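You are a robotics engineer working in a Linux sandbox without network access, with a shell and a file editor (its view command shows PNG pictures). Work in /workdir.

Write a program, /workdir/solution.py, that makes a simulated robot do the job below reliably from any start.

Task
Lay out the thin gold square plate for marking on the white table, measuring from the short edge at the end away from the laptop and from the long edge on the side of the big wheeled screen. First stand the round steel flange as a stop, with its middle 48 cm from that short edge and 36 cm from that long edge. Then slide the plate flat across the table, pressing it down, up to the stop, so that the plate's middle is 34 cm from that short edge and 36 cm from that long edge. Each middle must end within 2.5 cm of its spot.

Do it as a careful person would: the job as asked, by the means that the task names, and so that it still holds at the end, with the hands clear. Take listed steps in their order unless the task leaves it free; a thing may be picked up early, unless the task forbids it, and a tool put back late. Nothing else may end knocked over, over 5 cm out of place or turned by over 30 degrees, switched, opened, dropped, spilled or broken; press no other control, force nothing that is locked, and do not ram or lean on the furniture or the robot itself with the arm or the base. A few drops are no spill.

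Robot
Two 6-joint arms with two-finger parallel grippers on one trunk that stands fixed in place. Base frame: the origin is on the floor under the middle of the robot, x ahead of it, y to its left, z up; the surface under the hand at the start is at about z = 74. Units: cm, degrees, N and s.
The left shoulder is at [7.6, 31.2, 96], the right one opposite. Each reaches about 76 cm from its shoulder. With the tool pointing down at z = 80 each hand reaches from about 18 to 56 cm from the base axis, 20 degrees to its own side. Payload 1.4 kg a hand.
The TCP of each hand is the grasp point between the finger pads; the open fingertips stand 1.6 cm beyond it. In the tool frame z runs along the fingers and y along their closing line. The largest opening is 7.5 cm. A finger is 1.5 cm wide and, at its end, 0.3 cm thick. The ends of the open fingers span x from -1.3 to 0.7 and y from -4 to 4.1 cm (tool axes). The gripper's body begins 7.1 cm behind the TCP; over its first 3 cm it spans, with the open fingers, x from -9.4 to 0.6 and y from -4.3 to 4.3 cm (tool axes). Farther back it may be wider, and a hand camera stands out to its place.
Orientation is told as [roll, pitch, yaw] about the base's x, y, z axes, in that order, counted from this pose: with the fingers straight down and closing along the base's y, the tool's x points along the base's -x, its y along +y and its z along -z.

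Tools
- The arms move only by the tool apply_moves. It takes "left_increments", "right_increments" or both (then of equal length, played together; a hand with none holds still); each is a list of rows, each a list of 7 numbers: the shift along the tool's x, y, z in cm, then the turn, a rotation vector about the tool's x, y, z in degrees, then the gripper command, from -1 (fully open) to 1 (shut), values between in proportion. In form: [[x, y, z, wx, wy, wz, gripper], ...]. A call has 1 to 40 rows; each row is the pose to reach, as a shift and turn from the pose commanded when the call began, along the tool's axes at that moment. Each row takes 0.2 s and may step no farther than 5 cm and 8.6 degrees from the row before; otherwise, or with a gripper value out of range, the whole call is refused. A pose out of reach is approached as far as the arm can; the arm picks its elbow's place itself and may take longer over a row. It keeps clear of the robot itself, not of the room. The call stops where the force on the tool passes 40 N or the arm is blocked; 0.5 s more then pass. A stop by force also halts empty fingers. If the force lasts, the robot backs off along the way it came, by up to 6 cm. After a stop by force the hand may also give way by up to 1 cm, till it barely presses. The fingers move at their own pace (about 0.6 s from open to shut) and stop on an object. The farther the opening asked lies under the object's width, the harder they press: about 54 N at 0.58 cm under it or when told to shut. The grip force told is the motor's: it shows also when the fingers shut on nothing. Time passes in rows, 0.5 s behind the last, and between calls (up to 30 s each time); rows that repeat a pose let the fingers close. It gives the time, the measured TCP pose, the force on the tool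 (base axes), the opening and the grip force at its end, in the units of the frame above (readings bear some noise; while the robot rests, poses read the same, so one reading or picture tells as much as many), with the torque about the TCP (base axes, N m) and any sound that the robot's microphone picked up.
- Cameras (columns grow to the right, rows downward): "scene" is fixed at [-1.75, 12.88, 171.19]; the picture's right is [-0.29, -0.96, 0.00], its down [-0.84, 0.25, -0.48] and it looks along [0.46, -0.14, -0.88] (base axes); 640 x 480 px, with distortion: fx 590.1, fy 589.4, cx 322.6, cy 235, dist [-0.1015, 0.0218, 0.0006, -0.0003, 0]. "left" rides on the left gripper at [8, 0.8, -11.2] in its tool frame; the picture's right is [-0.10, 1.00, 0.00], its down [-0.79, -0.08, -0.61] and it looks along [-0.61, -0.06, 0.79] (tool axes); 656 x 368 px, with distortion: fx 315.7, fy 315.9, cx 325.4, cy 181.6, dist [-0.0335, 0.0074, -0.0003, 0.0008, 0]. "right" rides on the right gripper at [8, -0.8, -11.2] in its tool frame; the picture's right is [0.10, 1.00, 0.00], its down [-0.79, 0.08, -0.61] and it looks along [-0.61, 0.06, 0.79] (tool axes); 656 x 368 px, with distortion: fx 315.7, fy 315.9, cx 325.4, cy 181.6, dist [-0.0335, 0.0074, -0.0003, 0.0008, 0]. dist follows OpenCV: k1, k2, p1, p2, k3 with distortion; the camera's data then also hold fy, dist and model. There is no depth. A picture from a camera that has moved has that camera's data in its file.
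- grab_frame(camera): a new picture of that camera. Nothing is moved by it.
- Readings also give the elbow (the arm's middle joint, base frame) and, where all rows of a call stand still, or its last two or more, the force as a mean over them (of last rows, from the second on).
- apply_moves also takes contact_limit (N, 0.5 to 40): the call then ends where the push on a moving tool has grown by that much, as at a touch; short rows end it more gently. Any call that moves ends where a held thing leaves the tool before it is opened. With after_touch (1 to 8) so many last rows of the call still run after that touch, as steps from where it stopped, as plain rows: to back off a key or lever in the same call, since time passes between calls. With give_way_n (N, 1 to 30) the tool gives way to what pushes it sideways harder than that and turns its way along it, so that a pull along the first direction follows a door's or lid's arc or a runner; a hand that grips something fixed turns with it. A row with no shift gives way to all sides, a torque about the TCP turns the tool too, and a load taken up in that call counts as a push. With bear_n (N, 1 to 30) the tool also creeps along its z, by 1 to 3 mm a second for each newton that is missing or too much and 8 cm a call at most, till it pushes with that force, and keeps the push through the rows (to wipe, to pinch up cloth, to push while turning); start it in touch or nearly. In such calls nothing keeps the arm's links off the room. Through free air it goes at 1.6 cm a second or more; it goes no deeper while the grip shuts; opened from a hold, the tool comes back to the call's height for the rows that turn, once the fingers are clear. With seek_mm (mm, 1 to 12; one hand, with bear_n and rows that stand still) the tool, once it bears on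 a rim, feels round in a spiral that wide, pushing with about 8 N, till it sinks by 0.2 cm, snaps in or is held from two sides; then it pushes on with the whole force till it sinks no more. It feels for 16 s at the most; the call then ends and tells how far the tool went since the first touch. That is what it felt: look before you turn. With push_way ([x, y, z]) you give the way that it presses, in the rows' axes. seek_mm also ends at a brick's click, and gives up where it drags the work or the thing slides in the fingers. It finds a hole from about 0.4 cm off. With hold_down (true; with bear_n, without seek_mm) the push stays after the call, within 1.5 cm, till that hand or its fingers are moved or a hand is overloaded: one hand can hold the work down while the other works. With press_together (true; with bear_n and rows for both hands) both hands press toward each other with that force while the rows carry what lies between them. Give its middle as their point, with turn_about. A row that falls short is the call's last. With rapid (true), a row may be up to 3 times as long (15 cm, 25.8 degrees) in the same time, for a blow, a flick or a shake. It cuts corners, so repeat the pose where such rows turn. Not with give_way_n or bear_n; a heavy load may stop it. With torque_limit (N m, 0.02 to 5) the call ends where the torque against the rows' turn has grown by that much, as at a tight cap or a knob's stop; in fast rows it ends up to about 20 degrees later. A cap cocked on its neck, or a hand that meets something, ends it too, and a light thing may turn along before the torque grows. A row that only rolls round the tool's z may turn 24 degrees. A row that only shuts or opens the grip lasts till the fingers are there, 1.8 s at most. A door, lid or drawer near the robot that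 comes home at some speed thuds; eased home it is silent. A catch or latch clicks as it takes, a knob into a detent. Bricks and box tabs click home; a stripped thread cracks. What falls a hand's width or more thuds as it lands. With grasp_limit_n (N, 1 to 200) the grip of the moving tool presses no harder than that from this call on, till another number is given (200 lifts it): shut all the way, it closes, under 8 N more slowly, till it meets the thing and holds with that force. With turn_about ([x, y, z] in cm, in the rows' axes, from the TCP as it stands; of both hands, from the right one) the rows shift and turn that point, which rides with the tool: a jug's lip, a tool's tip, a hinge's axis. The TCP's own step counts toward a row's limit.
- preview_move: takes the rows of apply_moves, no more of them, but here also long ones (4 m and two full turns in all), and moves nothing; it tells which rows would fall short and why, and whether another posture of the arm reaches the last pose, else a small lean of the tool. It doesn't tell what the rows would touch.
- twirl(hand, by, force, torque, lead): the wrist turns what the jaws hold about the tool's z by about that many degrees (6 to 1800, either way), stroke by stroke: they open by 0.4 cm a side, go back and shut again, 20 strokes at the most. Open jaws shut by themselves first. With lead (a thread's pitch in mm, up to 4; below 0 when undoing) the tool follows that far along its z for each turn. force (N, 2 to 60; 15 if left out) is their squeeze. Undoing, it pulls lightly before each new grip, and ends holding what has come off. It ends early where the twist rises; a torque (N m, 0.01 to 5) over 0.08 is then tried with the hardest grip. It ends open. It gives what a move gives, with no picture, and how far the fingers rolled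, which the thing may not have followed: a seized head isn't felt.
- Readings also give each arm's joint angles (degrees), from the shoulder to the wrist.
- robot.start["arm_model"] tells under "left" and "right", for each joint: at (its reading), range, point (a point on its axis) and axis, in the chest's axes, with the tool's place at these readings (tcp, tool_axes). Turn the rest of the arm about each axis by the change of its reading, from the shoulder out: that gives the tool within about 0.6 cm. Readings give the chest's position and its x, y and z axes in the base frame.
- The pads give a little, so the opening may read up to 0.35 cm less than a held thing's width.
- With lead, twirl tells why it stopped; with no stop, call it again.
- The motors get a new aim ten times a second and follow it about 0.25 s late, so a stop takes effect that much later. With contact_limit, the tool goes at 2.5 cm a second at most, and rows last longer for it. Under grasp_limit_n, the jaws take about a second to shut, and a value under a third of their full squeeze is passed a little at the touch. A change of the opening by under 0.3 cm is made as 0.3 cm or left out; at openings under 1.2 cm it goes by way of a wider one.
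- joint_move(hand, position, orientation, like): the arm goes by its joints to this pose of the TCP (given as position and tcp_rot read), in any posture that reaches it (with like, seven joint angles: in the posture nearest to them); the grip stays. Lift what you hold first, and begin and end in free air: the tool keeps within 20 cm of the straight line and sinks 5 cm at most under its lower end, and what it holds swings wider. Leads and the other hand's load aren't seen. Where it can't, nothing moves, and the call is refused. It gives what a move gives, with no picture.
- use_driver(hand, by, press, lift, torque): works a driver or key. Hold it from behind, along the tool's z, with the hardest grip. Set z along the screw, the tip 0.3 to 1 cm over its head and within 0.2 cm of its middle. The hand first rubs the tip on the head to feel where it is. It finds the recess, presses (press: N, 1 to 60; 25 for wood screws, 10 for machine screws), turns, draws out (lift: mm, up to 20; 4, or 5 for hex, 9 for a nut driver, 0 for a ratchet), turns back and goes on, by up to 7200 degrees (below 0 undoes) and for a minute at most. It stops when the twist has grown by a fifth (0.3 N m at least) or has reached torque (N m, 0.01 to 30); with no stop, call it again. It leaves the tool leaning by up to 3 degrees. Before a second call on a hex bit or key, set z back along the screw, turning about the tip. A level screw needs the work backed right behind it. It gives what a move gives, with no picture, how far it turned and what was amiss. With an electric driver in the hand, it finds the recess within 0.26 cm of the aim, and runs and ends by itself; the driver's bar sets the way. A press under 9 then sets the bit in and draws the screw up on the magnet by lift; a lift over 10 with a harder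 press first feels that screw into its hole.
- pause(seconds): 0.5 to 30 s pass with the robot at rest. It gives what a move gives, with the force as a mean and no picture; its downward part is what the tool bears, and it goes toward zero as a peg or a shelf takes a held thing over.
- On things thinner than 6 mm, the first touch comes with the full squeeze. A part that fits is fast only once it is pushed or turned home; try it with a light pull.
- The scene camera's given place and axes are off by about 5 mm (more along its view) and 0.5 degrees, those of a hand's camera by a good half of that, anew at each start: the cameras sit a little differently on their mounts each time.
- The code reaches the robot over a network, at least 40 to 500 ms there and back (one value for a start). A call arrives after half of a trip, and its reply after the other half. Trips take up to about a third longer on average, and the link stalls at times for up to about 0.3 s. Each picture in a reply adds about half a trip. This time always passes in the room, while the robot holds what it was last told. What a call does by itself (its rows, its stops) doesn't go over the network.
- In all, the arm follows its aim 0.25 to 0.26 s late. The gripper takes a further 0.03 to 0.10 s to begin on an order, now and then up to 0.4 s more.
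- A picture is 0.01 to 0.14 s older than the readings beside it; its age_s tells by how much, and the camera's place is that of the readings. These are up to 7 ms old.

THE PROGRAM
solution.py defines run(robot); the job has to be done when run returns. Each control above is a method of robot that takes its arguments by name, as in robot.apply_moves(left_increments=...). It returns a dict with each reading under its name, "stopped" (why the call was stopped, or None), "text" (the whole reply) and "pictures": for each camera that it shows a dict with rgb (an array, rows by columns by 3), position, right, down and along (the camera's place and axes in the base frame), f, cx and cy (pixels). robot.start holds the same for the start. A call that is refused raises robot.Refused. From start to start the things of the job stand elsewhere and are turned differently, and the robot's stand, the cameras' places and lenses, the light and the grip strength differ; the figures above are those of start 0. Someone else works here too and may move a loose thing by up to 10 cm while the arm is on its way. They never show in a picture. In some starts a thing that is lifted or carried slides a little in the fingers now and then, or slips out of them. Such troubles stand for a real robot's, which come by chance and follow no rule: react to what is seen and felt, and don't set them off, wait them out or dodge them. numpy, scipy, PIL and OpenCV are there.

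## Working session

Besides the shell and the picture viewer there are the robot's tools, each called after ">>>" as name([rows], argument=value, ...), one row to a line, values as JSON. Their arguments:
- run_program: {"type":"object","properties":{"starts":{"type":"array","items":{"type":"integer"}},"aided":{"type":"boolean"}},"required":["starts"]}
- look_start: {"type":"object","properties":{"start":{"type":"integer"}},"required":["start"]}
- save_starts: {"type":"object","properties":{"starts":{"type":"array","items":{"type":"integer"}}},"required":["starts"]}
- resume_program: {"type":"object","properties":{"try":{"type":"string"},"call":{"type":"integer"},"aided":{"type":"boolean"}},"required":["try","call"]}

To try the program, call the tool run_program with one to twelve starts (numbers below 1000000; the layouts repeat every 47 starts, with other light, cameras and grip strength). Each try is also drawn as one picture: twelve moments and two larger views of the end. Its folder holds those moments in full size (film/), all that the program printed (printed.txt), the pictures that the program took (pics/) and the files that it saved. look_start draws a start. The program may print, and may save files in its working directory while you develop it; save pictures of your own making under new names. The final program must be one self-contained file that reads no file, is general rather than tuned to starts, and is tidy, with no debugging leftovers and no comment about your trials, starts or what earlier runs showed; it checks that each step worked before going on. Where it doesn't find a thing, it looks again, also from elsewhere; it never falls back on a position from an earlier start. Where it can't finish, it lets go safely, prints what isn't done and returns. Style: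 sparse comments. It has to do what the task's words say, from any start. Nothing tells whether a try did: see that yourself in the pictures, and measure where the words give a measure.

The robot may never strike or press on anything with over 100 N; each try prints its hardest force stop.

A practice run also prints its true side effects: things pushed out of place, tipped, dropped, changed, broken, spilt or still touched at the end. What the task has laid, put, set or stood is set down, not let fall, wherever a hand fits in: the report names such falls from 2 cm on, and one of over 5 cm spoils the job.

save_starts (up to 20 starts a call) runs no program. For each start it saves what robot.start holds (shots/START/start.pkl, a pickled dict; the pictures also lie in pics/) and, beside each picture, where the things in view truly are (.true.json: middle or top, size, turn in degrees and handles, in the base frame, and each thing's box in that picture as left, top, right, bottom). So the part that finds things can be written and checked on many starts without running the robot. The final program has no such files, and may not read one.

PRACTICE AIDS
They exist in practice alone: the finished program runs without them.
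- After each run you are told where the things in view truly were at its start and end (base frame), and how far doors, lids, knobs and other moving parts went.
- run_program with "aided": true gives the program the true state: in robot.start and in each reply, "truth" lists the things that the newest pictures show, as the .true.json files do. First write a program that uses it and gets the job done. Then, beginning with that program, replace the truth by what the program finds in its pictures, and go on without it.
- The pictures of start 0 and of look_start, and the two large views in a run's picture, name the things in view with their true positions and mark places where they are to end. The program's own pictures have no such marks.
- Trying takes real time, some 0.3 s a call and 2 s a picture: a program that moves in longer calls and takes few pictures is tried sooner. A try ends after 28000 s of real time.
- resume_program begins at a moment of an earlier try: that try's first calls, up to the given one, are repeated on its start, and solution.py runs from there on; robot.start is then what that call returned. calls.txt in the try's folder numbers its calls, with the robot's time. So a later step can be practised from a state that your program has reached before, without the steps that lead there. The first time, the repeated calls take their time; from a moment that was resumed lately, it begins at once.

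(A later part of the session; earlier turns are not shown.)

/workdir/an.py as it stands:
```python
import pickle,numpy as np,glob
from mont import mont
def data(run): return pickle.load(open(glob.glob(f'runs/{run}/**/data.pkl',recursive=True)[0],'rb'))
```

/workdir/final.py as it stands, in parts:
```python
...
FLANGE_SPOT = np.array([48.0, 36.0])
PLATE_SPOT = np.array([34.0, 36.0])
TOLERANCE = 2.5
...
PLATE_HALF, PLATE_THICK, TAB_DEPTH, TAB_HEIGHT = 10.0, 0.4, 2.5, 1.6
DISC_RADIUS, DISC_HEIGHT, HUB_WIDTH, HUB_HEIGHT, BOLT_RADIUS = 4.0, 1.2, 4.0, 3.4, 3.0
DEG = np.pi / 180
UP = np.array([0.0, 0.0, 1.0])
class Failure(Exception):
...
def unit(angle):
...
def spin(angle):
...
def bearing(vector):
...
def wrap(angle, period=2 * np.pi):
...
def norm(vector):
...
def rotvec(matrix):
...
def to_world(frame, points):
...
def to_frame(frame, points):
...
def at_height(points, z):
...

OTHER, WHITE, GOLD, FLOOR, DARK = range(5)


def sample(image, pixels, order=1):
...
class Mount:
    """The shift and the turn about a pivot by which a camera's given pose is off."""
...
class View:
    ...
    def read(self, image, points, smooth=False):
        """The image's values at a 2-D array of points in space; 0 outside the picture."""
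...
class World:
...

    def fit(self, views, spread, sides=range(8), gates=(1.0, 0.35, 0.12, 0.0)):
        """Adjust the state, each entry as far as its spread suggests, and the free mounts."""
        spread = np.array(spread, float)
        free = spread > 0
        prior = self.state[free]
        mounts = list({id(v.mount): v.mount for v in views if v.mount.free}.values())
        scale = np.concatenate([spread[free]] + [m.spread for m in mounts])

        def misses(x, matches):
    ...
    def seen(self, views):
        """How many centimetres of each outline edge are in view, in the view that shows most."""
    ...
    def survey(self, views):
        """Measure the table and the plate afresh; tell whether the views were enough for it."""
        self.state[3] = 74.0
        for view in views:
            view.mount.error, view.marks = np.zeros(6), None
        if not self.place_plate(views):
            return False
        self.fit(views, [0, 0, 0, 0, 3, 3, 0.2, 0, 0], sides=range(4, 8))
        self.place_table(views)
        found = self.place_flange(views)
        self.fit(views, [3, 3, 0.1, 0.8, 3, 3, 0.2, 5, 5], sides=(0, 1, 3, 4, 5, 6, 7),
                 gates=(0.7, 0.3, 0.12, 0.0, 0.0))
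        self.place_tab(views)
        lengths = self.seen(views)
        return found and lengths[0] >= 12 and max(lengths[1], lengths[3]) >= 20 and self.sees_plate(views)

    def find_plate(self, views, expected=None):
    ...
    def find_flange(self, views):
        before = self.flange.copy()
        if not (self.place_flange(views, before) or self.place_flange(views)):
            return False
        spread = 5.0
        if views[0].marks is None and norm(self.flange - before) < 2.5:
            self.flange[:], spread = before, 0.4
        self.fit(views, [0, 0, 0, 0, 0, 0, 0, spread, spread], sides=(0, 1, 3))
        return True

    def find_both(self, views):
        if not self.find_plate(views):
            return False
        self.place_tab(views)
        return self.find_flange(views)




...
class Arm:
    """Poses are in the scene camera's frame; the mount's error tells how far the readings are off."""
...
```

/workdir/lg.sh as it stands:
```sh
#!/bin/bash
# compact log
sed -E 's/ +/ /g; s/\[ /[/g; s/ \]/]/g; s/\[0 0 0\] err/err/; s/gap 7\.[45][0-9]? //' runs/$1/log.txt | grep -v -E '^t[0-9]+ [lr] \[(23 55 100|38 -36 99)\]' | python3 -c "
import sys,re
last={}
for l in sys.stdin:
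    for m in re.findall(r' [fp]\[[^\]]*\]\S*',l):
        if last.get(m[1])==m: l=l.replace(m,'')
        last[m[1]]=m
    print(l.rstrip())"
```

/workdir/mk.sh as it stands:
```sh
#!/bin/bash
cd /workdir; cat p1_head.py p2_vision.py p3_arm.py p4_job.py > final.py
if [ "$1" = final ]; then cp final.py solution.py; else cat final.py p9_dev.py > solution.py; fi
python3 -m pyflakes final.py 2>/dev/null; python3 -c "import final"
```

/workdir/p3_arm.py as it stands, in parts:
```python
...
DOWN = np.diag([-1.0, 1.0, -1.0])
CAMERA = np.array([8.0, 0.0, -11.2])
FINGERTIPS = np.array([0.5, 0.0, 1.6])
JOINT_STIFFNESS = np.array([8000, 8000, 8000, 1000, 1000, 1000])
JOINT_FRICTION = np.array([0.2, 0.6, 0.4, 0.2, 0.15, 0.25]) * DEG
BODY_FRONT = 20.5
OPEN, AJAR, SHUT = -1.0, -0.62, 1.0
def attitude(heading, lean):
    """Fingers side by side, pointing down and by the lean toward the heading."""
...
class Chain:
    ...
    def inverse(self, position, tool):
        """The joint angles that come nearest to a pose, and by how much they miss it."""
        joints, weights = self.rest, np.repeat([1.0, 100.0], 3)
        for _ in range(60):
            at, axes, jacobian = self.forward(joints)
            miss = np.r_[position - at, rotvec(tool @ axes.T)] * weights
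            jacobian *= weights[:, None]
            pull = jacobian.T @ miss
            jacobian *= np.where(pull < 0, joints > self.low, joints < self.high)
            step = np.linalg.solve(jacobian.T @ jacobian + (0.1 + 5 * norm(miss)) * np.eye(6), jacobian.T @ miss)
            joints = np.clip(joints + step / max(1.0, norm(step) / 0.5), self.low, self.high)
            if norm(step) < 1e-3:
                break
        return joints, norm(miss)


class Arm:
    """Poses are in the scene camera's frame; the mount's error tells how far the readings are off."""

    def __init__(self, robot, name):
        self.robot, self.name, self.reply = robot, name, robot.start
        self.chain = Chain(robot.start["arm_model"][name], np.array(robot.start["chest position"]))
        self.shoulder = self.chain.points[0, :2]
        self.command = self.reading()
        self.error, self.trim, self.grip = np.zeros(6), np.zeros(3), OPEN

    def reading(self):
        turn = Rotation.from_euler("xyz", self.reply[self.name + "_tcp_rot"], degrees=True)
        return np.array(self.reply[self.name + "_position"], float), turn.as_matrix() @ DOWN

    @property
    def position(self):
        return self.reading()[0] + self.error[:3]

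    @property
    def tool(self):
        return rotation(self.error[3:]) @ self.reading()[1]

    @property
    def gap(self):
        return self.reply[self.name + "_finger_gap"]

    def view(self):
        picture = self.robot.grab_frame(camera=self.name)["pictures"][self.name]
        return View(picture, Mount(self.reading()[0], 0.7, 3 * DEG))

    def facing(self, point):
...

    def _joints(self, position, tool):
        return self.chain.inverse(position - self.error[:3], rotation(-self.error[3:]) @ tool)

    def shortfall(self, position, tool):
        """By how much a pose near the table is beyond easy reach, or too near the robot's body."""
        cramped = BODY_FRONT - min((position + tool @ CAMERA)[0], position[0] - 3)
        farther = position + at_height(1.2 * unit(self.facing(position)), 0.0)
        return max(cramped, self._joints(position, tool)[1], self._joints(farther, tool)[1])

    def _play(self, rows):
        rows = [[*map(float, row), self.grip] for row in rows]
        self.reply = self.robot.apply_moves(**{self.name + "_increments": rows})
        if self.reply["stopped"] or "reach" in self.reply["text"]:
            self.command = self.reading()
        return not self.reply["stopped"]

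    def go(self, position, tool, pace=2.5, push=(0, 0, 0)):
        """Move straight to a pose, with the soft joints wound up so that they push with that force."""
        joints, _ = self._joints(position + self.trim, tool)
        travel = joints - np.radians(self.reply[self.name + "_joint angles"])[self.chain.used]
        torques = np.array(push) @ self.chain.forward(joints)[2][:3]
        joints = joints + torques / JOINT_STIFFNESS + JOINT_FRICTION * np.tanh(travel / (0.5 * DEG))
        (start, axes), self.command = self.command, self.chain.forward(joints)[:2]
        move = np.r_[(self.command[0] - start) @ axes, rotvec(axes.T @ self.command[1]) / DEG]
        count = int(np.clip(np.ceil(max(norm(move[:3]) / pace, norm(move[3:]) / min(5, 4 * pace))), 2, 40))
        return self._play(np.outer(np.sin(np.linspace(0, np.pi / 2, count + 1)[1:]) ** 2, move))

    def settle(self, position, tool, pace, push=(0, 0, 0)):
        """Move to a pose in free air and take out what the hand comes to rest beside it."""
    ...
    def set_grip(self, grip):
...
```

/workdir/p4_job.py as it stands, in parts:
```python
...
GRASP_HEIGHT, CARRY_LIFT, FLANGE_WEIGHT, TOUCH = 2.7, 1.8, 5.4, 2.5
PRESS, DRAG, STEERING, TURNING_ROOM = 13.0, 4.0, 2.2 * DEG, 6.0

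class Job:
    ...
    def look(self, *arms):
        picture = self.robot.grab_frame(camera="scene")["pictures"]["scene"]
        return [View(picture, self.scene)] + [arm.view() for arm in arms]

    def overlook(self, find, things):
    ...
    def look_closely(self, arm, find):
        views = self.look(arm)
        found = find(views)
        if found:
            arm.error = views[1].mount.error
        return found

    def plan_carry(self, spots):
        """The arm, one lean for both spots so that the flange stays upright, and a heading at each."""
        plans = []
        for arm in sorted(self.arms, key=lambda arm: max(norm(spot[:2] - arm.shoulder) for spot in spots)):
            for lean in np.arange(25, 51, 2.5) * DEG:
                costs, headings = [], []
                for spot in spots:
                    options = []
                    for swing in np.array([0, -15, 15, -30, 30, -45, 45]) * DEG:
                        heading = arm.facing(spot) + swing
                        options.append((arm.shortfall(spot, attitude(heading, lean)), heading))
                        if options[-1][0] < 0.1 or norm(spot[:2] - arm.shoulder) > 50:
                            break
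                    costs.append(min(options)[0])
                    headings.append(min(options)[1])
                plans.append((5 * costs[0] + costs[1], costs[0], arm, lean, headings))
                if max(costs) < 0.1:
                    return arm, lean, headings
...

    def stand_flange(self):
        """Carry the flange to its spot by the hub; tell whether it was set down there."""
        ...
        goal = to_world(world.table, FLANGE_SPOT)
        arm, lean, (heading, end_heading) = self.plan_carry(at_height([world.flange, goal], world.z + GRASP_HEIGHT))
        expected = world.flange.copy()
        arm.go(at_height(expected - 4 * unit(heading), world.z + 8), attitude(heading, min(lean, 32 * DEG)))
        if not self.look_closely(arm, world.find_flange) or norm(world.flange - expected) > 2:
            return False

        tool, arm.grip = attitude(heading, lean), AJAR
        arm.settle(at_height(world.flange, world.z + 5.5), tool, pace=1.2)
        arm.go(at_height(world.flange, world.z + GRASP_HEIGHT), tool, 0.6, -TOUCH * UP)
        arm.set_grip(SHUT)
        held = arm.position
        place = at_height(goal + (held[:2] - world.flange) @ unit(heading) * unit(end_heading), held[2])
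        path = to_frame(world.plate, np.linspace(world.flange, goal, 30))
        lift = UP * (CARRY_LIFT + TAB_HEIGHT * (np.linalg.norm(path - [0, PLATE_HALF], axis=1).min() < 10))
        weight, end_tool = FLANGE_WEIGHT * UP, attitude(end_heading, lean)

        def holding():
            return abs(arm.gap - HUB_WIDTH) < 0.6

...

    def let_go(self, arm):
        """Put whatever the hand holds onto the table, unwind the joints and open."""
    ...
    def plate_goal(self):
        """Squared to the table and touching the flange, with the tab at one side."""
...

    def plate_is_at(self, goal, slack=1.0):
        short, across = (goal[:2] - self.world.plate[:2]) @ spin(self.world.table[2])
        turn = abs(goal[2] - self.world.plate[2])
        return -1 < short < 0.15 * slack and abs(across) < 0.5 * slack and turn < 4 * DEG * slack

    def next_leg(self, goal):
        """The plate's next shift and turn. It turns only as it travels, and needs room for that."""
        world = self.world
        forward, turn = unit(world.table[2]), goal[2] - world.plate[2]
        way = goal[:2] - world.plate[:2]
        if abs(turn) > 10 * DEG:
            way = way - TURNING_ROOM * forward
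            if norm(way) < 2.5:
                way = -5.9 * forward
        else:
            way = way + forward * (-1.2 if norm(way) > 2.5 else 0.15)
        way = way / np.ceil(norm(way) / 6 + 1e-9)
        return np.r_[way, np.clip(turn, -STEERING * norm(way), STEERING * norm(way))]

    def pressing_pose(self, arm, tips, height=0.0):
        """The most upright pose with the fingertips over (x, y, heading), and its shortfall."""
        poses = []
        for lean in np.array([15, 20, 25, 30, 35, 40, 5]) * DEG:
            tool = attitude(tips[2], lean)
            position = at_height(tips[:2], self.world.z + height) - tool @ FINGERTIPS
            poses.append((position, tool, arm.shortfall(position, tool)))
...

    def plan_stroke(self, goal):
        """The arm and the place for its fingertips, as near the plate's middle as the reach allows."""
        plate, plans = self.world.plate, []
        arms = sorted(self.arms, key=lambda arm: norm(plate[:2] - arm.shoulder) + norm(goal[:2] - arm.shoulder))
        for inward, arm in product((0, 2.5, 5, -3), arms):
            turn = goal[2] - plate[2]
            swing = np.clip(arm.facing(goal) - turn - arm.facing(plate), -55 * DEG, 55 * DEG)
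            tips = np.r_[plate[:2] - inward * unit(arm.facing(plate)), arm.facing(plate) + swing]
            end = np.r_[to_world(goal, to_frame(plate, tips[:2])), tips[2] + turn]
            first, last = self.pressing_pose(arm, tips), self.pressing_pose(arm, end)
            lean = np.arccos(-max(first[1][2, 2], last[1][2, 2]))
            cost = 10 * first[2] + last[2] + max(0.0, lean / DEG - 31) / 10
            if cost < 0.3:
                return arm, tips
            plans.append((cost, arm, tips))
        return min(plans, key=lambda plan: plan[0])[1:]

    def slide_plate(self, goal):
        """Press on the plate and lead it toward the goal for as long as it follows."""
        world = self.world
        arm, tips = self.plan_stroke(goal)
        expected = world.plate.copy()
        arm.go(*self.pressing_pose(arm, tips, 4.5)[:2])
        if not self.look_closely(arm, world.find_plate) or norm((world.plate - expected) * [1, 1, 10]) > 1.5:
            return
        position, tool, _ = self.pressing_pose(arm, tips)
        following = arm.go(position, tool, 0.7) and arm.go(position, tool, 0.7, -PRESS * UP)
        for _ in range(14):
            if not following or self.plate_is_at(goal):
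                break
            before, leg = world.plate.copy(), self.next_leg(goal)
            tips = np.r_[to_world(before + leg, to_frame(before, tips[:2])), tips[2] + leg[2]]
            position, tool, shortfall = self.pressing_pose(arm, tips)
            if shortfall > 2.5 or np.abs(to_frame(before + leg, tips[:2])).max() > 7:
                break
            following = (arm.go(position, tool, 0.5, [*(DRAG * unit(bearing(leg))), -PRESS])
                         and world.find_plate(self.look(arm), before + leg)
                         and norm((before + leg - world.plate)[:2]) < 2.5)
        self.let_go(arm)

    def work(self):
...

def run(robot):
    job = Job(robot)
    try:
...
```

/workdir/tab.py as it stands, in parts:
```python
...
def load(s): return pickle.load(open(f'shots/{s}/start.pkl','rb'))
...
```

```bash
cd /workdir && python3 - <<'E'
s=open('p3_arm.py').read()
s=s.replace("[0.2, 0.6, 0.4, 0.2, 0.15, 0.25]","[0.2, 0.5, 0.25, 0.1, 0.1, 0.2]")
s=s.replace("        self.command = self.reading()\n        self.error,","        self.command, self.aim = self.reading(), self.joints\n        self.error,")
s=s.replace('''    @property
    def gap(self):''','''    @property
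    def joints(self):
        return np.radians(self.reply[self.name + "_joint angles"])[self.chain.used]

    @property
    def gap(self):''')
s=s.replace('''    def view(self):''','''    def exerted(self):
        """The force at the fingers that best explains how far the joints are wound up."""
        root = np.sqrt(JOINT_STIFFNESS)
        levers = self.chain.forward(self.joints)[2][:3] / root
        return np.linalg.lstsq(levers.T, (self.aim - self.joints) * root, rcond=None)[0]

    def view(self):''')
s=s.replace('''        travel = joints - np.radians(self.reply[self.name + "_joint angles"])[self.chain.used]
        torques = np.array(push) @ self.chain.forward(joints)[2][:3]
        joints = joints + torques / JOINT_STIFFNESS + JOINT_FRICTION * np.tanh(travel / (0.5 * DEG))
        (start, axes), self.command = self.command, self.chain.forward(joints)[:2]
''','''        self.aim = joints + np.array(push) @ self.chain.forward(joints)[2][:3] / JOINT_STIFFNESS
        lead = JOINT_FRICTION * np.tanh((joints - self.joints) / (0.5 * DEG))
        start, axes = self.command
        self.command = self.chain.forward(self.aim + lead)[:2]
''').replace('_joints(','_solve(')
open('p3_arm.py','w').write(s)

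s=open('p4_job.py').read()
s=s.replace("PRESS, DRAG, STEERING, TURNING_ROOM = 13.0, 4.0, 2.2 * DEG, 6.0","PRESS, DRAG, STEERING, TURNING_ROOM = 12.0, 4.5, 2.8 * DEG, 6.0")
a=s.index('        expected = world.flange.copy()');b=s.index('        arm.set_grip(SHUT)')
s=s[:a]+'''        expected = world.flange.copy()
        for back, height, steep in ((4, 8, 32), (3, 11, 20), (10, 12, 25)):
            arm.go(at_height(expected - back * unit(heading), world.z + height),
                   attitude(heading, min(lean, steep * DEG)))
            if self.look_closely(arm, world.find_flange):
                break
        else:
            return False
        if norm(world.flange - expected) > 2:
            return False

        tool, hub, arm.grip = attitude(heading, lean), world.flange + 0.4 * unit(heading), AJAR
        if not (arm.settle(at_height(hub, world.z + 5.5), tool, 1.2)
                and arm.go(at_height(hub, world.z + GRASP_HEIGHT), tool, 0.6, -TOUCH * UP)):
            return False
'''+s[b:]
a=s.index('    def plate_is_at');b=s.index('    def pressing_pose')
s=s[:a]+'''    def plate_is_at(self, goal, slack=1.0):
        short, across = (goal[:2] - self.world.plate[:2]) @ spin(self.world.table[2])
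        return -1 < short < 0.15 * slack and abs(across) < 0.5 * slack

    def next_leg(self, goal):
        """The plate's next shift and turn, or None. It can be turned only as it travels."""
        world = self.world
        forward, turn = unit(world.table[2]), goal[2] - world.plate[2]
        way = goal[:2] - world.plate[:2]
        at_stop = norm(goal[:2] - world.flange) < PLATE_HALF + DISC_RADIUS + 1
        if at_stop and abs(turn) < 14 * DEG:
            arrived = self.plate_is_at(goal)
            way += forward * (-1.3 if norm(way) > 2.5 else 0.15)
        else:
            way -= forward * TURNING_ROOM * at_stop
            arrived = norm(way) < 1.5
        if arrived:
            return None
        way /= np.ceil(norm(way) / 6)
        return np.r_[way, np.clip(turn, -STEERING * norm(way), STEERING * norm(way))]

'''+s[b:]
s=s.replace("self.world.z + height) - tool @ FINGERTIPS","self.world.z + PLATE_THICK + height) - tool @ FINGERTIPS")
a=s.index('    def plan_stroke');b=s.index('def run(')
s=s[:a]+'''    def plan_stroke(self, goal):
        """The arm and the place for its fingertips: near the plate's middle, on the outside of a turn."""
        plate, plans = self.world.plate, []
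        turn = goal[2] - plate[2]
        outside = np.clip(turn / (5 * DEG), -4, 4) * unit(bearing(goal - plate) - np.pi / 2 - turn / 2)
        arms = sorted(self.arms, key=lambda arm: norm(plate[:2] - arm.shoulder) + norm(goal[:2] - arm.shoulder))
        for inward, arm in product((0, 2.5, 5, -3), arms):
            offset = outside - inward * unit(arm.facing(plate))
            swing = np.clip(arm.facing(goal) - turn - arm.facing(plate), -55 * DEG, 55 * DEG)
            tips = np.r_[plate[:2] + offset / max(1.0, norm(offset) / 5), arm.facing(plate) + swing]
            end = np.r_[to_world(goal, to_frame(plate, tips[:2])), tips[2] + turn]
            first, last = self.pressing_pose(arm, tips), self.pressing_pose(arm, end)
            lean = np.arccos(-max(first[1][2, 2], last[1][2, 2]))
            cost = 10 * first[2] + last[2] + max(0.0, lean / DEG - 31) / 10
            if cost < 0.3:
                return arm, tips
            plans.append((cost, arm, tips))
        return min(plans, key=lambda plan: plan[0])[1:]

    def slide_plate(self, goal):
        """Press on the plate and lead it toward the goal for as long as it follows the fingers."""
        world = self.world
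        arm, tips = self.plan_stroke(goal)
        plate, flange = world.plate.copy(), world.flange.copy()
        arm.go(*self.pressing_pose(arm, tips, 4.0)[:2])
        views = self.look_closely(arm, world.find_plate)
        if not views or norm((world.plate - plate) * [1, 1, 10]) > 1.5:
            return
        if world.find_flange(views[:1]) and norm(world.flange - flange) > 0.6:
            return

        position, tool, _ = self.pressing_pose(arm, tips)
        following = arm.go(position, tool, 0.7) and arm.go(position, tool, 0.7, -PRESS * UP)
        pressed, heading, drag = to_frame(world.plate, tips[:2]), tips[2], DRAG
        for _ in range(12):
            leg = self.next_leg(goal)
            contact = to_frame(world.plate, (arm.position + arm.tool @ FINGERTIPS)[:2])
            if not following or leg is None or norm(contact - pressed) > 3:
                break
            target, way = world.plate + leg, unit(bearing(leg))
            heading += leg[2]
            position, tool, shortfall = self.pressing_pose(arm, np.r_[to_world(target, contact), heading])
            following = (shortfall < 3 and arm.go(position, tool, 0.5, [*(drag * way), -PRESS])
                         and world.find_plate(self.look(arm), target))
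            drag = np.clip(arm.exerted()[:2] @ way, DRAG / 2, PRESS)
        self.let_go(arm)

    def work(self):
        world = self.world
        self.overlook(world.survey, "the table's edges, the plate and the flange")
        self.scene.free = False
        spot, allowed = to_world(world.table, FLANGE_SPOT), 0.5
        for _ in range(30):
            goal = self.plate_goal()
            run_up = np.r_[to_world(world.table, PLATE_SPOT - [2.3 * TURNING_ROOM, 0]), goal[2]]
            if norm(world.flange - spot) > allowed:
                self.undone = "standing the flange and sliding the plate"
                if np.abs(to_frame(world.plate, spot)).max() < PLATE_HALF + DISC_RADIUS + 1.5:
                    self.slide_plate(run_up)
                elif self.stand_flange():
                    allowed = min(allowed + 0.4, 0.7 * TOLERANCE)
            else:
                self.undone, allowed = "sliding the plate up to the flange", 0.7 * TOLERANCE
                if abs(goal[2] - world.plate[2]) > 10 * DEG and norm((goal - world.plate)[:2]) < 1.5 * TURNING_ROOM:
                    self.slide_plate(run_up)
                elif self.plate_is_at(goal, slack=2):
                    return
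                else:
                    self.slide_plate(goal)
            self.overlook(world.find_both, "the plate and the flange")
        raise Failure("too many attempts")


'''+s[b:]
s=s.replace('''        views = self.look(arm)
        found = find(views)
        if found:
            arm.error = views[1].mount.error
        return found
''','''        """Find a thing again, and by it where the hand truly is; give the views if it was seen."""
        views = self.look(arm)
        if not find(views):
            return None
        arm.error = views[1].mount.error
        return views
''')
open('p4_job.py','w').write(s)
s=open('p9_dev.py').read()
s='\n'.join(l for l in s.split('\n') if 'imwrite' not in l)
open('p9_dev.py','w').write(s)
E
./mk.sh
```

```text
(no output)
```

>>> run_program(starts=[10,39,44,36,6,29,34], aided=true)

```text
start 10: the program ran to its end; ended at 139 s after 87 calls; force stops 0; side effects: none; picture: runs/013_start10/film.png
truly, at the start (base frame, cm): steel flange middle [46.8, 37.3, 76.4], turned 62.0 degrees; window table top [91.0, 26.7, 74.7], turned -160.0 degrees; build plate middle [29.8, 6.7, 75.5], turned 141.0 degrees
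truly, at the end (base frame, cm): steel flange middle [63.8, 13.0, 76.4], turned 36.0 degrees; window table top [91.0, 26.7, 74.7], turned -160.0 degrees; build plate middle [50.4, 8.8, 75.5], turned -160.0 degrees
The flange is 47.9 cm from the short edge and 36.1 cm from the long edge.
The plate is 33.8 cm from the short edge and 35.4 cm from the long edge.

start 39: the program ran to its end; ended at 218 s after 113 calls; force stops 0; side effects: none; picture: runs/013_start39/film.png
truly, at the start (base frame, cm): steel flange middle [54.4, 18.2, 75.1], turned 41.0 degrees; window table top [95.9, 12.6, 73.4], turned -164.0 degrees; build plate middle [32.1, -0.4, 74.2], turned -49.0 degrees
truly, at the end (base frame, cm): steel flange middle [68.0, -0.3, 75.1], turned 24.0 degrees; window table top [95.9, 12.6, 73.4], turned -164.0 degrees; build plate middle [54.7, -4.4, 74.2], turned 14.0 degrees
The flange is 47.6 cm from the short edge and 35.6 cm from the long edge.
The plate is 33.6 cm from the short edge and 36.7 cm from the long edge.

start 44: the program ran to its end; ended at 213 s after 91 calls; force stops 0; side effects: none; picture: runs/013_start44/film.png
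truly, at the start (base frame, cm): steel flange middle [52.3, 22.5, 75.6], turned -86.0 degrees; build plate middle [39.4, -11.8, 74.7], turned -167.0 degrees
truly, at the end (base frame, cm): steel flange middle [68.5, -3.8, 75.6], turned -110.0 degrees; window table top [97.1, 5.8, 73.9], turned -167.0 degrees; build plate middle [54.9, -7.3, 74.7], turned -168.0 degrees
The flange is 47.9 cm from the short edge and 36.9 cm from the long edge.
The plate is 33.9 cm from the short edge and 35.2 cm from the long edge.

start 36: the program ran to its end; ended at 132 s after 84 calls; force stops 0; side effects: none; picture: runs/013_start36/film.png
truly, at the start (base frame, cm): steel flange middle [45.0, 31.5, 76.6], turned 162.0 degrees; window table top [92.3, 19.1, 74.9], turned -162.0 degrees; build plate middle [32.8, 4.8, 75.7], turned 145.0 degrees
truly, at the end (base frame, cm): steel flange middle [65.9, 6.1, 76.6], turned 140.0 degrees; window table top [92.3, 19.1, 74.9], turned -162.0 degrees; build plate middle [52.5, 2.1, 75.7], turned -162.0 degrees
The flange is 48.9 cm from the short edge and 35.8 cm from the long edge.
The plate is 34.8 cm from the short edge and 34.9 cm from the long edge.

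start 6: the program ran to its end; ended at 89 s after 48 calls; force stops 0; side effects: none; picture: runs/013_start6/film.png
truly, at the start (base frame, cm): steel flange middle [43.2, 24.3, 75.3], turned 88.0 degrees; build plate middle [26.3, 2.7, 74.4], turned -117.0 degrees
truly, at the end (base frame, cm): steel flange middle [61.5, 4.1, 75.3], turned 71.0 degrees; window table top [88.1, 17.7, 73.6], turned -160.0 degrees; build plate middle [47.9, 0.0, 74.4], turned -161.0 degrees
The flange is 48.3 cm from the short edge and 36.0 cm from the long edge.
The plate is 34.1 cm from the short edge and 35.4 cm from the long edge.

start 29: the program ran to its end; ended at 66 s after 31 calls; force stops 0; side effects: none; picture: runs/013_start29/film.png
truly, at the start (base frame, cm): steel flange middle [54.4, 26.0, 76.1], turned 74.0 degrees; window table top [95.4, 13.2, 74.4], turned -166.0 degrees; build plate middle [37.2, 4.9, 75.2], turned -138.0 degrees
truly, at the end (base frame, cm): steel flange middle [73.0, 3.0, 76.1], turned 55.0 degrees; window table top [95.4, 13.2, 74.4], turned -166.0 degrees; build plate middle [37.2, 4.9, 75.2], turned -138.0 degrees
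Not done: standing the flange and sliding the plate (the flange is out of reach).

start 34: the program ran to its end; ended at 88 s after 55 calls; force stops 0; side effects: none; picture: runs/013_start34/film.png
truly, at the start (base frame, cm): steel flange middle [36.3, 2.7, 75.0], turned -17.0 degrees; window table top [47.7, 42.0, 73.3], turned -80.0 degrees; build plate middle [62.6, -16.5, 74.1], turned -80.0 degrees
truly, at the end (base frame, cm): steel flange middle [57.1, 13.1, 75.0], turned 16.0 degrees; window table top [47.7, 42.0, 73.3], turned -80.0 degrees; build plate middle [58.4, -0.8, 74.1], turned -79.0 degrees; computer mouse middle [30.6, 46.9, 75.2], turned -81.0 degrees; laptop lid middle [39.4, 90.1, 86.2], turned to 12.0 degrees (shut -89.0, open 12.0); laptop middle [24.6, 90.9, 74.0], turned -93.0 degrees
truly, parts that move: laptop lid turns from -89 (shut) to 12 (open) degrees: 12 at the start, 12 to 12 on the way, 12 at the end
The flange is 48.0 cm from the short edge and 35.8 cm from the long edge.
The plate is 34.0 cm from the short edge and 35.7 cm from the long edge.
```

```bash
cd /workdir && python3 sm.py 013; ./lg.sh 013_start29 | cut -c1-170
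```

```text
013_start10 gl F(-0.1,0.1) >17.9/-58 F(-0.1,0.1) >17.8/-59 >23.2/-49 >28.2/-38 F(-0.1,0.1) >28.2/-38 >24.2/-34 >20.2/-24 F(-0.1,0.1) >20.2/-24 >24.4/-16 >28.4/-8 >32.6 >33.8 F(-0.1,0.1)
013_start29 gl F(0.8,-1.1) F(5.8,-0.8)
013_start34 F(-8.7,30.4) gl F(-0.0,-0.2) >17.8 >22.9 >26.5 >31.1 >32.4 >34.0 F(0.0,-0.2)
013_start36 gl F(0.9,-0.2) >15.9/-53 >20.0/-45 >24.7/-34 >29.0/-24 F(0.9,-0.2) >29.0/-24 !lange >25.0/-16 >19.6/-5 F(0.9,-0.2) >19.6/-5 >21.8/-4 >29.1 >33.3 >34.8 F(0.9,-0.2)
013_start39 gl slip F(-5.5,13.2) gr F(-1.2,-0.4) gr F(-0.4,-0.4) >14.2/114 >18.4/124 >23.3/130 >27.8/142 F(-0.4,-0.4) >27.8/142 !lange >23.6/147 >18.9/155 F(-0.4,-0.4) >18.9/155 >23.1/158 >28.0/167 >31.8/174 >33.6/178 F(-0.4,-0.4)
013_start44 gl F(-3.7,2.8) gr slip F(-1.3,2.2) gr slip F(0.2,1.1) gr F(-0.1,0.9) >17.8 >22.1 >28.3 32.1 >33.9 F(-0.1,0.9)
013_start6 gl F(0.2,0.0) >15.4/43 >20.1/32 >24.6/17 >28.5/5 >32.5 >34.1 F(0.2,0.0)
 #0 survey True F [41.11 62.08] P [20.01 44.54] 28.9 99099995:7 96000072:6 80088895:0 [29.28 -44.73 0.23 74.32] 1.2s
t14 l [51.2 25.5 82.3] h-6 l32 err [-0.7 -0.1 -0.4] [0 1 0] F [-5 1 0] f[54.4 26. 76.1]74/0 p[37.2 4.9 75.2]-138/0
 #1 find_flange True F [40.94 62.24] P [20.01 44.54] 28.9 99095993:0 09091000:6 [0.8 -1. 0.8 -1.1 -4. 0.5] 0.1s
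t17 l [55.3 25.2 79.8] h-6 l50 err [-0.2 0. -0.] [0 0 0] F [2 0 2] gap 6.1
t19 l [55.3 25.2 77.] h-6 l50 [0 0 -2] err [-0.5 -0. -0.3] [0 1 0] F [0 1 5] gap 6.1
 grip 1.0 3.91 [55. 25.1 76.7] f[54.4 26. 76.2]74/0
t24 l [55. 25.1 78.5] h-6 l50 [0 0 5] err [-0.6 0. -0.8] [0 2 0] F [4 0 -11] gap 3.89 f[53.5 26.1 76.9]73/1
t30 l [67.9 1.3 78.5] h-25 l50 [0 0 5] err [-0.2 0. -0.1] [0 1 0] F [-1 0 -5] gap 3.89 f[67.4 1.7 76.8]54/2
t32 l [67.9 1.3 76.7] h-25 l50 [0 0 5] err [0.3 0. 1.] [0 -1 0] F [1 -1 -4] gap 3.89 f[67.9 1.5 76.2]54/1
t34 l [68.2 1.3 77.] h-25 l51 [0 0 -1] err [0. -0.1 0.2] [1 -1 0] F [-6 4 4] gap 3.89 f[68.1 1.4 76.2]53/0
t36 l [68.2 1.2 77.2] h-25 l51 err [0.1 0.1 0.2] [0 0 0] F [-8 4 0] gap 3.89
 grip -0.62 6.09 [68.5 1.1 77.4] f[68.1 1.4 76.1]52/0
t39 l [68.5 1.1 82.3] h-25 l52 err [-0.1 0. -0.3] [0 0 0] F [-3 2 -2] gap 6.09
 #2 find_plate True F [40.94 62.24] P [19.99 44.53] 28.9 99099995:0 96000072:0 80088895:0 0.1s
 #3 find_flange True F [48.76 34.87] P [19.99 44.53] 28.9 99099995:7 96000072:5 90088895:0 0.4s
t54 l [65.2 2.1 82.3] h-25 l32 err [-3.1 1.4 -0.4] [0 -1 0] F [-11 5 1] f[73. 3. 76.1]55/0
 #4 find_flange True F [52.62 37.42] P [19.99 44.53] 28.9 99090493:0 09000000:6 [0. -0. 0. -1.8 -3.3 -0.9] 0.1s
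 #5 find_plate True F [52.62 37.42] P [20. 44.53] 28.9 99099995:0 96000082:0 80088895:0 0.1s
 #6 find_flange True F [53.83 35.24] P [20. 44.53] 28.9 99099995:6 96000082:0 90088895:0 0.2s
t65 l [22.9 54.7 100.2] h-35 l11 err [0.1 -0. 0.] [0 0 0] F [0 -2 -1]
t66 r [37.7 -35.9 99.1] h90 l8 err [-0. 0. 0.] [0 0 0] F [-2 0 -1]
```

```bash
cd /workdir && tail -8 runs/013_start29/calls.txt | cut -c1-100; cat runs/013_start29/printed.txt; python3 - <<'E'
from final import *
from tab import load
class R: pass
r=R();r.start=load(44);a=Arm(r,'left')
for p in ([52.3,22.5,76.6],[68.8,-4.5,76.6],[73,3,77]):
    p=np.array(p);print([round(a._solve(p,attitude(a.facing(p),l*DEG))[1],1) for l in np.arange(35,66,2.5)])
E
```

```text
24 54.5 s grab_frame
25 54.9 s grab_frame
26 61.4 s apply_moves
27 61.6 s grab_frame
28 62.0 s grab_frame
29 62.5 s grab_frame
30 64.7 s apply_moves
31 65.8 s apply_moves
Not done: standing the flange and sliding the plate (the flange is out of reach).
[0.0, 0.0, 0.0, 0.0, 0.0, 0.0, 0.0, 0.0, 0.0, 0.0, 0.0, 0.0, 0.0]
[8.2, 7.2, 6.1, 5.2, 29.2, 28.1, 26.5, 1.9, 1.1, 0.4, 0.0, 0.0, 0.0]
[8.8, 7.8, 6.9, 5.8, 4.9, 29.0, 27.7, 26.0, 1.7, 1.0, 0.3, 0.0, 0.0]
```

```bash
cd /workdir && python3 - <<'E'
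s=open('p3_arm.py').read()
a=s.index('        joints, weights = self.rest');b=s.index('class Arm:')
s=s[:a]+'''        weights = np.repeat([1.0, 100.0], 3)

        def miss(joints):
            at, axes, _ = self.forward(joints)
            return np.r_[at - position, rotvec(axes @ tool.T)] * weights

        best = least_squares(miss, np.clip(self.rest, self.low + 0.1, self.high - 0.1),
                             lambda joints: self.forward(joints)[2] * weights[:, None],
                             bounds=(self.low, self.high), ftol=1e-4, xtol=1e-4)
        return best.x, norm(best.fun)


'''+s[b:]
s=s.replace('''    def shortfall(self, position, tool):
        """By how much a pose near the table is beyond easy reach, or too near the robot's body."""''','''    def shortfall(self, position, tool, spare=1.2):
        """By how much a pose near the table lacks that spare reach, or is too near the robot's body."""''').replace("at_height(1.2 * unit(self.facing","at_height(spare * unit(self.facing")
open('p3_arm.py','w').write(s)
s=open('p4_job.py').read()
a=s.index('    def plan_carry');b=s.index('    def stand_flange')
s=s[:a]+'''    def plan_carry(self, spots):
        """The arm, one lean for both spots so that the flange stays upright, and a heading at each."""
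        plans = []
        arms = sorted(self.arms, key=lambda arm: max(norm(spot[:2] - arm.shoulder) for spot in spots))
        for degrees, arm in product((25, 30, 35, 40, 44, 47, 50, 53, 56, 60), arms):
            (pick, first), (place, last) = (
                arm.best_heading(spot, degrees * DEG, spare=1.5 * (degrees < 50)) for spot in spots)
            plans.append((5 * pick + place, pick, arm, degrees * DEG, first, last))
            if max(pick, place) < 0.5:
                return plans[-1][2:]
        _, pick, *plan = min(plans, key=lambda plan: plan[0])
        if pick > 1.5:
            raise Failure("the flange is out of reach")
        return plan

'''+s[b:]
s=s.replace("arm, lean, (heading, end_heading) =","arm, lean, heading, end_heading =")
open('p4_job.py','w').write(s)
s=open('p3_arm.py').read()
s=s.replace('''    def _play(''','''    def best_heading(self, position, lean, spare):
        """The least shortfall at a place and its heading, straight out from the shoulder if possible."""
        options = []
        for swing in np.array([0, -15, 15, -30, 30, -50, 50]) * DEG:
            heading = self.facing(position) + swing
            options.append((self.shortfall(position, attitude(heading, lean), spare), heading))
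            if options[-1][0] < 0.1 or norm(position[:2] - self.shoulder) > 50:
                break
        return min(options)

    def _play(''')
open('p3_arm.py','w').write(s)
E
./mk.sh; python3 - <<'E'
from final import *
from tab import load
import time
class R: pass
r=R();r.start=load(44);a=Arm(r,'left');t=time.time()
for p in ([52.3,22.5,76.6],[68.8,-4.5,76.6],[73,3,77]):
    p=np.array(p);print([round(a._solve(p,attitude(a.facing(p),l*DEG))[1],1) for l in np.arange(35,66,2.5)])
print((time.time()-t)/39)
rng=np.random.default_rng(0);bad=0;n=0
for s in range(0,47,3):
  r.start=load(s)
  for nm in('left','right'):
    c=Arm(r,nm).chain
    for k in range(25):
        q=np.radians(rng.uniform([-70,0,26,-60,30,-95],[70,90,150,84,150,95]));p,T,_=c.forward(q)
        if p[2]<74 or T[2,2]>-.45: continue
        q2,m=c.inverse(p,T);n+=1;bad+=m>.05 or abs(q-q2).max()>.02
print(n,bad)
j=Job(r)
for y in range(55,-20,-10):
    o=[]
    for x in (18,22,26,30,40,60,70,75):
        try: a,l,h,e=j.plan_carry(at_height([[x,y],[66,1]],76.7));o.append(f'{a.name[0]}{l/DEG:.0f}/{(h-a.facing(np.array([x,y])))/DEG:3.0f}')
        except Failure: o.append('   -   ')
    print(f'{y:3}',*o)
E
```

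```text
[0.0, 0.0, 0.0, 0.0, 0.0, 0.0, 0.0, 0.0, 0.0, 0.0, 0.0, 0.0, 0.0]
[7.9, 7.0, 6.1, 5.2, 4.3, 3.5, 2.6, 1.9, 1.1, 0.4, 0.0, 0.0, 0.0]
[8.5, 7.6, 6.7, 5.8, 4.9, 4.0, 3.2, 2.4, 1.7, 1.0, 0.3, 0.0, 0.0]
0.004635523527096479
254 0
 55    -    l53/ 30 l47/ 15 l47/  0 l47/  0 l47/  0 l50/  0 l60/  0
 45    -    l53/ 50 l47/ 30 l47/ 15 l47/  0 l47/  0 l47/  0 l56/  0
 35    -       -    l47/ 50 l47/ 50 l47/  0 l47/  0 l47/  0 l50/  0
 25    -       -    l47/-50 l47/-50 l47/  0 l47/  0 l47/  0 l50/  0
 15    -    r56/ 15 l47/-30 l47/-15 l47/  0 l47/  0 l47/  0 l56/  0
  5    -    r56/ 15 l47/-15 l47/  0 l47/  0 l47/  0 l50/  0 l60/  0
 -5    -    r56/ 30 l47/-15 l47/  0 l47/  0 l47/  0 r50/  0 r60/  0
-15    -    r56/ 50 l47/  0 l47/  0 l47/  0 r50/  0 r50/  0 r56/  0
```

>>> resume_program(try="013_start29", call=26, aided=true)

```text
start 29: the program crashed; ended at 61 s after 0 calls; force stops 0; side effects: none; picture: runs/014_start29/film.png
truly, at the start (base frame, cm): steel flange middle [54.4, 26.0, 76.1], turned 74.0 degrees; window table top [95.4, 13.2, 74.4], turned -166.0 degrees; build plate middle [37.2, 4.9, 75.2], turned -138.0 degrees
truly, at the end (base frame, cm): steel flange middle [73.0, 3.0, 76.1], turned 55.0 degrees; window table top [95.4, 13.2, 74.4], turned -166.0 degrees; build plate middle [37.2, 4.9, 75.2], turned -138.0 degrees
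Traceback (most recent call last):
  File "solution.py", line 907, in run
    try: _run(robot)
         ~~~~^^^^^^^
  File "solution.py", line 858, in run
    job = Job(robot)
  File "solution.py", line 660, in __init__
    self.scene = Mount(robot.start["pictures"]["scene"]["position"], 0.6, 0.5 * DEG)
                       ~~~~~~~~~~~~~~~~~~~~~~~^^^^^^^^^
KeyError: 'scene'
```

```bash
cd /workdir && python3 - <<'E'
s=open('p4_job.py').read()
s=s.replace('''Mount(robot.start["pictures"]["scene"]["position"], 0.6, 0.5 * DEG)''','None')
s=s.replace('''        return [View(picture, self.scene)]''','''        self.scene = self.scene or Mount(picture["position"], 0.6, 0.5 * DEG)
        return [View(picture, self.scene)]''')
open('p4_job.py','w').write(s)
E
./mk.sh; wc -l final.py
```

```text
871 final.py
```

>>> resume_program(try="013_start29", call=26, aided=true)

```text
start 29: the program ran to its end; ended at 279 s after 121 calls; force stops 0; side effects: none; picture: runs/015_start29/film.png
truly, at the start (base frame, cm): steel flange middle [54.4, 26.0, 76.1], turned 74.0 degrees; window table top [95.4, 13.2, 74.4], turned -166.0 degrees; build plate middle [37.2, 4.9, 75.2], turned -138.0 degrees
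truly, at the end (base frame, cm): steel flange middle [67.4, 1.6, 76.1], turned 52.0 degrees; window table top [95.4, 13.2, 74.4], turned -166.0 degrees; build plate middle [53.5, -0.7, 75.2], turned -165.0 degrees
The flange is 48.0 cm from the short edge and 35.2 cm from the long edge.
The plate is 34.0 cm from the short edge and 35.1 cm from the long edge.
```

```bash
cd /workdir
python3 sm.py 015; ./lg.sh 015_start29 | cut -c1-150 | grep -v ':[0-9] .*:[0-9] .*:[0-9]' | head -24
```

```text
015_start29 gl F(-0.9,-0.1) F(-0.9,-0.1) F(-0.9,-0.1) F(-0.9,-0.1) gl F(0.0,-0.8) 20.0/29 >23.1/25 >26.8/16 >27.8/14 F(0.0,-0.8) >27.8/14 >23.1/9 >19.1 F(0.0,-0.8) >19.1 >23.2/3 >27.7 >31.9 >34.0 F(0.0,-0.8)
t70 l [70. 3.6 82.5] h-22 l32 err [-6.7 2.7 -1.5] [0 -1 -1] F [11 -4 0] f[73. 3. 76.1]55/0 p[37.2 4.9 75.2]-138/0
 #1 find_flange True F [53.56 35.6] P [19.98 44.51] 28.9 99090593:0 09000000:6 [1.1 -1. 0.5 -2. -2.8 -1.3] 0.1s
t74 l [73.7 2.2 80.] h-22 l60 err [-1. 0.4 -0.2] [0 0 0] F [8 -4 -2] gap 6.09
t75 l [73.7 2.2 80.] h-22 l60 err [-1.2 0.5 -0.9] [0 0 0] F [-3 0 1] gap 6.09
t78 l [73.7 2.2 77.2] h-22 l60 [0 0 -2] err [-1.3 0.4 -0.5] [0 1 0] F [-12 4 6] gap 6.09
 grip 1.0 3.84 [72.5 2.8 76.7] f[72.9 2.7 76.1]55/0
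t83 l [72.5 2.8 78.5] h-22 l60 [0 0 5] err [-0.4 0.1 -1.2] [1 1 0] F [1 0 -6] gap 3.84 f[72.3 2.9 76.3]55/2
t85 l [67. 1.9 78.5] h-25 l60 [0 0 5] err [-0.5 0.1 -2.] [1 2 0] F [3 -1 -7] gap 3.84 f[65.9 2.3 76.2]52/1
t86 l [67. 1.9 78.5] h-25 l60 [0 0 5] err [-0.3 0.2 -2.] [1 2 0] F [-5 2 -5] gap 3.84 f[65.9 2.2 76.3]52/1
t88 l [67. 1.9 76.7] h-25 l60 [0 0 5] err [0.2 -0.1 -0.3] [1 1 0] F [-7 4 -2] gap 3.84 f[66.6 1.9 76.2]52/1
t91 l [67.2 1.8 77.2] h-25 l59 [0 0 -1] err [-0.4 0.2 -1.] [0 0 0] F [4 -2 -2] gap 3.84 f[66.3 2. 76.2]52/1
t92 l [66.8 2. 76.2] h-25 l58 err [-0.1 -0.1 0.] [0 -1 0] F [5 -2 0] gap 3.84
 grip -0.62 6.04 [66.7 2. 76.1] f[66.3 2.1 76.1]52/0
t96 l [66.7 2. 82.5] h-25 l59 err [-0.5 0.2 -1.1] [1 1 0] F [2 -2 -2] gap 6.05
t111 l [63.3 2.9 82.5] h-25 l32 err [-1.9 0.7 -0.7] [0 0 0] F [9 -4 0]
 #4 find_flange True F [46.02 37.79] P [19.98 44.51] 28.9 99090493:0 09000000:6 [0. -0.1 0.4 -2.3 -3.3 -0.7] 0.1s
t126 l [63.3 2.9 82.5] h-25 l32 err [-1.9 0.7 -0.6] [0 0 -1] F [-8 4 1]
 #7 find_flange True F [45.82 37.91] P [19.98 44.51] 28.9 99090493:0 00000000:7 [-0. -0. 0.5 -2.3 -1.1 -0.] 0.1s
t141 l [63.3 2.9 82.5] h-25 l32 err [-1.9 0.7 -0.6] [0 0 0] F [-8 4 0]
 #10 find_flange True F [46.01 37.82] P [19.98 44.51] 28.9 99090493:0 09000000:6 [0. -0.1 0.3 -2.1 -3.3 -0.8] 0.1s
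t156 l [63.3 2.9 82.5] h-25 l32 err [-2. 0.8 -0.6] [0 0 0] F [-15 8 0]
 #13 find_flange True F [46.83 36.34] P [19.98 44.51] 28.9 99090494:0 09000000:6 [1. -1.2 0.5 -2.4 -2.8 -1.] 0.1s
t159 l [67. 1.4 80.] h-25 l50 err [-0.9 0.1 -1.4] [0 1 0] F [7 -4 -1] gap 6.1
t160 l [67. 1.4 80.] h-25 l50 err [0.3 -0.4 0.1] [0 0 0] F [-9 4 1] gap 6.1
```

```bash
cd /workdir && python3 - <<'E'
s=open('p2_vision.py').read()
a=s.index('        spread = 5.0\n');b=s.index('    def find_both')
s=s[:a]+'''        self.fit(views, [0] * 7 + [5, 5], sides=TABLE_SIDES)
        # A small shift that only a hand's camera shows is that hand's own error.
        if views[0].marks is None and norm(self.flange - before) < 3.5:
            self.flange[:] = before
            self.fit(views, [0] * 7 + [0.15, 0.15], sides=TABLE_SIDES)
        return True

'''+s[b:]
s=s.replace("OTHER, WHITE, GOLD, FLOOR, DARK = range(5)\n","OTHER, WHITE, GOLD, FLOOR, DARK = range(5)\nTABLE_SIDES, PLATE_SIDES = (0, 1, 3), (4, 5, 6, 7)\n")
s=s.replace("sides=(0, 1, 3, 4, 5, 6, 7)","sides=TABLE_SIDES + PLATE_SIDES").replace("sides=range(4, 8)","sides=PLATE_SIDES").replace("sides=range(8), gates","sides, gates")
open('p2_vision.py','w').write(s)
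s=open('p3_arm.py').read()
s=s.replace("CAMERA = np.array([8.0, 0.0, -11.2])\n","HAND_CORNERS = np.array([[9.5, 0.0, -12.0], [0.0, 4.5, 0.0], [0.0, -4.5, 0.0]])\n").replace("BODY_FRONT = 20.5","BODY_FRONT, BODY_TOP = 19.0, 87.0")
s=s.replace('''        cramped = BODY_FRONT - min((position + tool @ CAMERA)[0], position[0] - 3)
''','''        corners = position + HAND_CORNERS @ tool.T
        cramped = np.minimum(BODY_FRONT - corners[:, 0], BODY_TOP - corners[:, 2]).max()
''')
open('p3_arm.py','w').write(s)
s=open('p4_job.py').read()
s=s.replace("53, 56, 60), arms","53, 56, 60, 0), arms")
open('p4_job.py','w').write(s)
E
./mk.sh; cat > ev.py <<'E'
from final import *
from an import data
import sys,glob
np.set_printoptions(suppress=True,precision=1,linewidth=200)
E=[]
for d in sorted(sum((glob.glob(f'runs/{a}_*') for a in sys.argv[1:]),[])):
    LOG,SNAP,st=data(d[5:]);T={}
    for r in [st]+[l[-1] for l in LOG]: T.update({t['name']:t for t in r.get('truth',[])})
    if 'window table' not in T: print(d,'no table truth');continue
    tb=T['window table'];a=(tb['yaw']+180)*DEG;tf=np.r_[np.array(tb['top'][:2])-spin(a)@[78,40],a]
    f=to_frame(tf,T['steel flange']['centre'][:2]);p=to_frame(tf,T['build plate']['centre'][:2]);ph=wrap((T['build plate']['yaw']-tb['yaw'])*DEG,np.pi)
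    s=SNAP[-1][5];e=f-to_frame(s[:3],s[7:]);E.append(e)
    hi=max(t['foot_top_z'][0] for l in LOG for t in l[-1]['truth'] if t['name']=='steel flange')-tb['top'][2]
    print(d[5:],'F',f-[48,36],'P',p-[34,36],'gap %.1f'%((f-p)@unit(ph)-14),'ang',round(ph/DEG),'vis',e,'lift %.1f'%hi,'maxF',round(max(norm(l[-1][l[0]+'_wrist_force']) for l in LOG)))
print(np.mean(E,0).round(2),np.std(E,0).round(2))
E
python3 ev.py 011 013
```

```text
011_start0 F [ 0.8 -0.8] P [0.7 0.6] gap 0.0 ang 0 vis [ 0.2 -0. ] lift 1.0 maxF 21
011_start10 F [-0.2  0.4] P [-0.1  1. ] gap -0.2 ang 0 vis [-0.2  0.3] lift 1.2 maxF 19
011_start2 F [-0.3 -0.2] P [-0.3  0.5] gap -0.0 ang 0 vis [-0.   0.1] lift 1.4 maxF 21
011_start21 F [-0.3 -0.2] P [-0.3  0.5] gap -0.0 ang 0 vis [ 0.1 -0. ] lift 1.6 maxF 20
011_start22 F [-0.8 -0.2] P [-0.8  0.8] gap -0.0 ang 0 vis [-0.   0.1] lift 1.6 maxF 16
011_start36 F [ 0.7 -0. ] P [0.7 0.5] gap 0.0 ang 0 vis [-0. -0.] lift 1.2 maxF 19
011_start39 F [-0.2  0.1] P [ 0. -1.] gap -0.2 ang 0 vis [-0.1 -0.3] lift 2.1 maxF 17
011_start44 F [0.3 1. ] P [0.3 0.9] gap -0.0 ang 0 vis [0.1 0.2] lift 1.2 maxF 23
013_start10 F [-0.2  0.4] P [-0.3  1.1] gap 0.0 ang 0 vis [-0.2  0.3] lift 1.3 maxF 15
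013_start29 F [ 5.8 -0.5] P [-14.5  10. ] gap 11.3 ang 28 vis [-0.   0.3] lift 0.7 maxF 12
013_start34 F [-0.1 -0.2] P [-0.   0.9] gap -0.1 ang 1 vis [-0.1 -0. ] lift 1.7 maxF 17
013_start36 F [ 0.9 -0.2] P [0.9 0.1] gap -0.0 ang 0 vis [-0. -0.] lift 1.3 maxF 17
013_start39 F [-0.4 -0.7] P [-0.3 -1. ] gap -0.1 ang -2 vis [-0.  -0.3] lift 1.5 maxF 15
013_start44 F [-0.   1.1] P [-0.1  0.7] gap 0.0 ang -1 vis [0.1 0.1] lift 2.3 maxF 19
013_start6 F [0.4 0.3] P [0.2 1.1] gap 0.2 ang -1 vis [0.1 0.3] lift 1.4 maxF 18
[-0.   0.1] [0.1 0.2]
```

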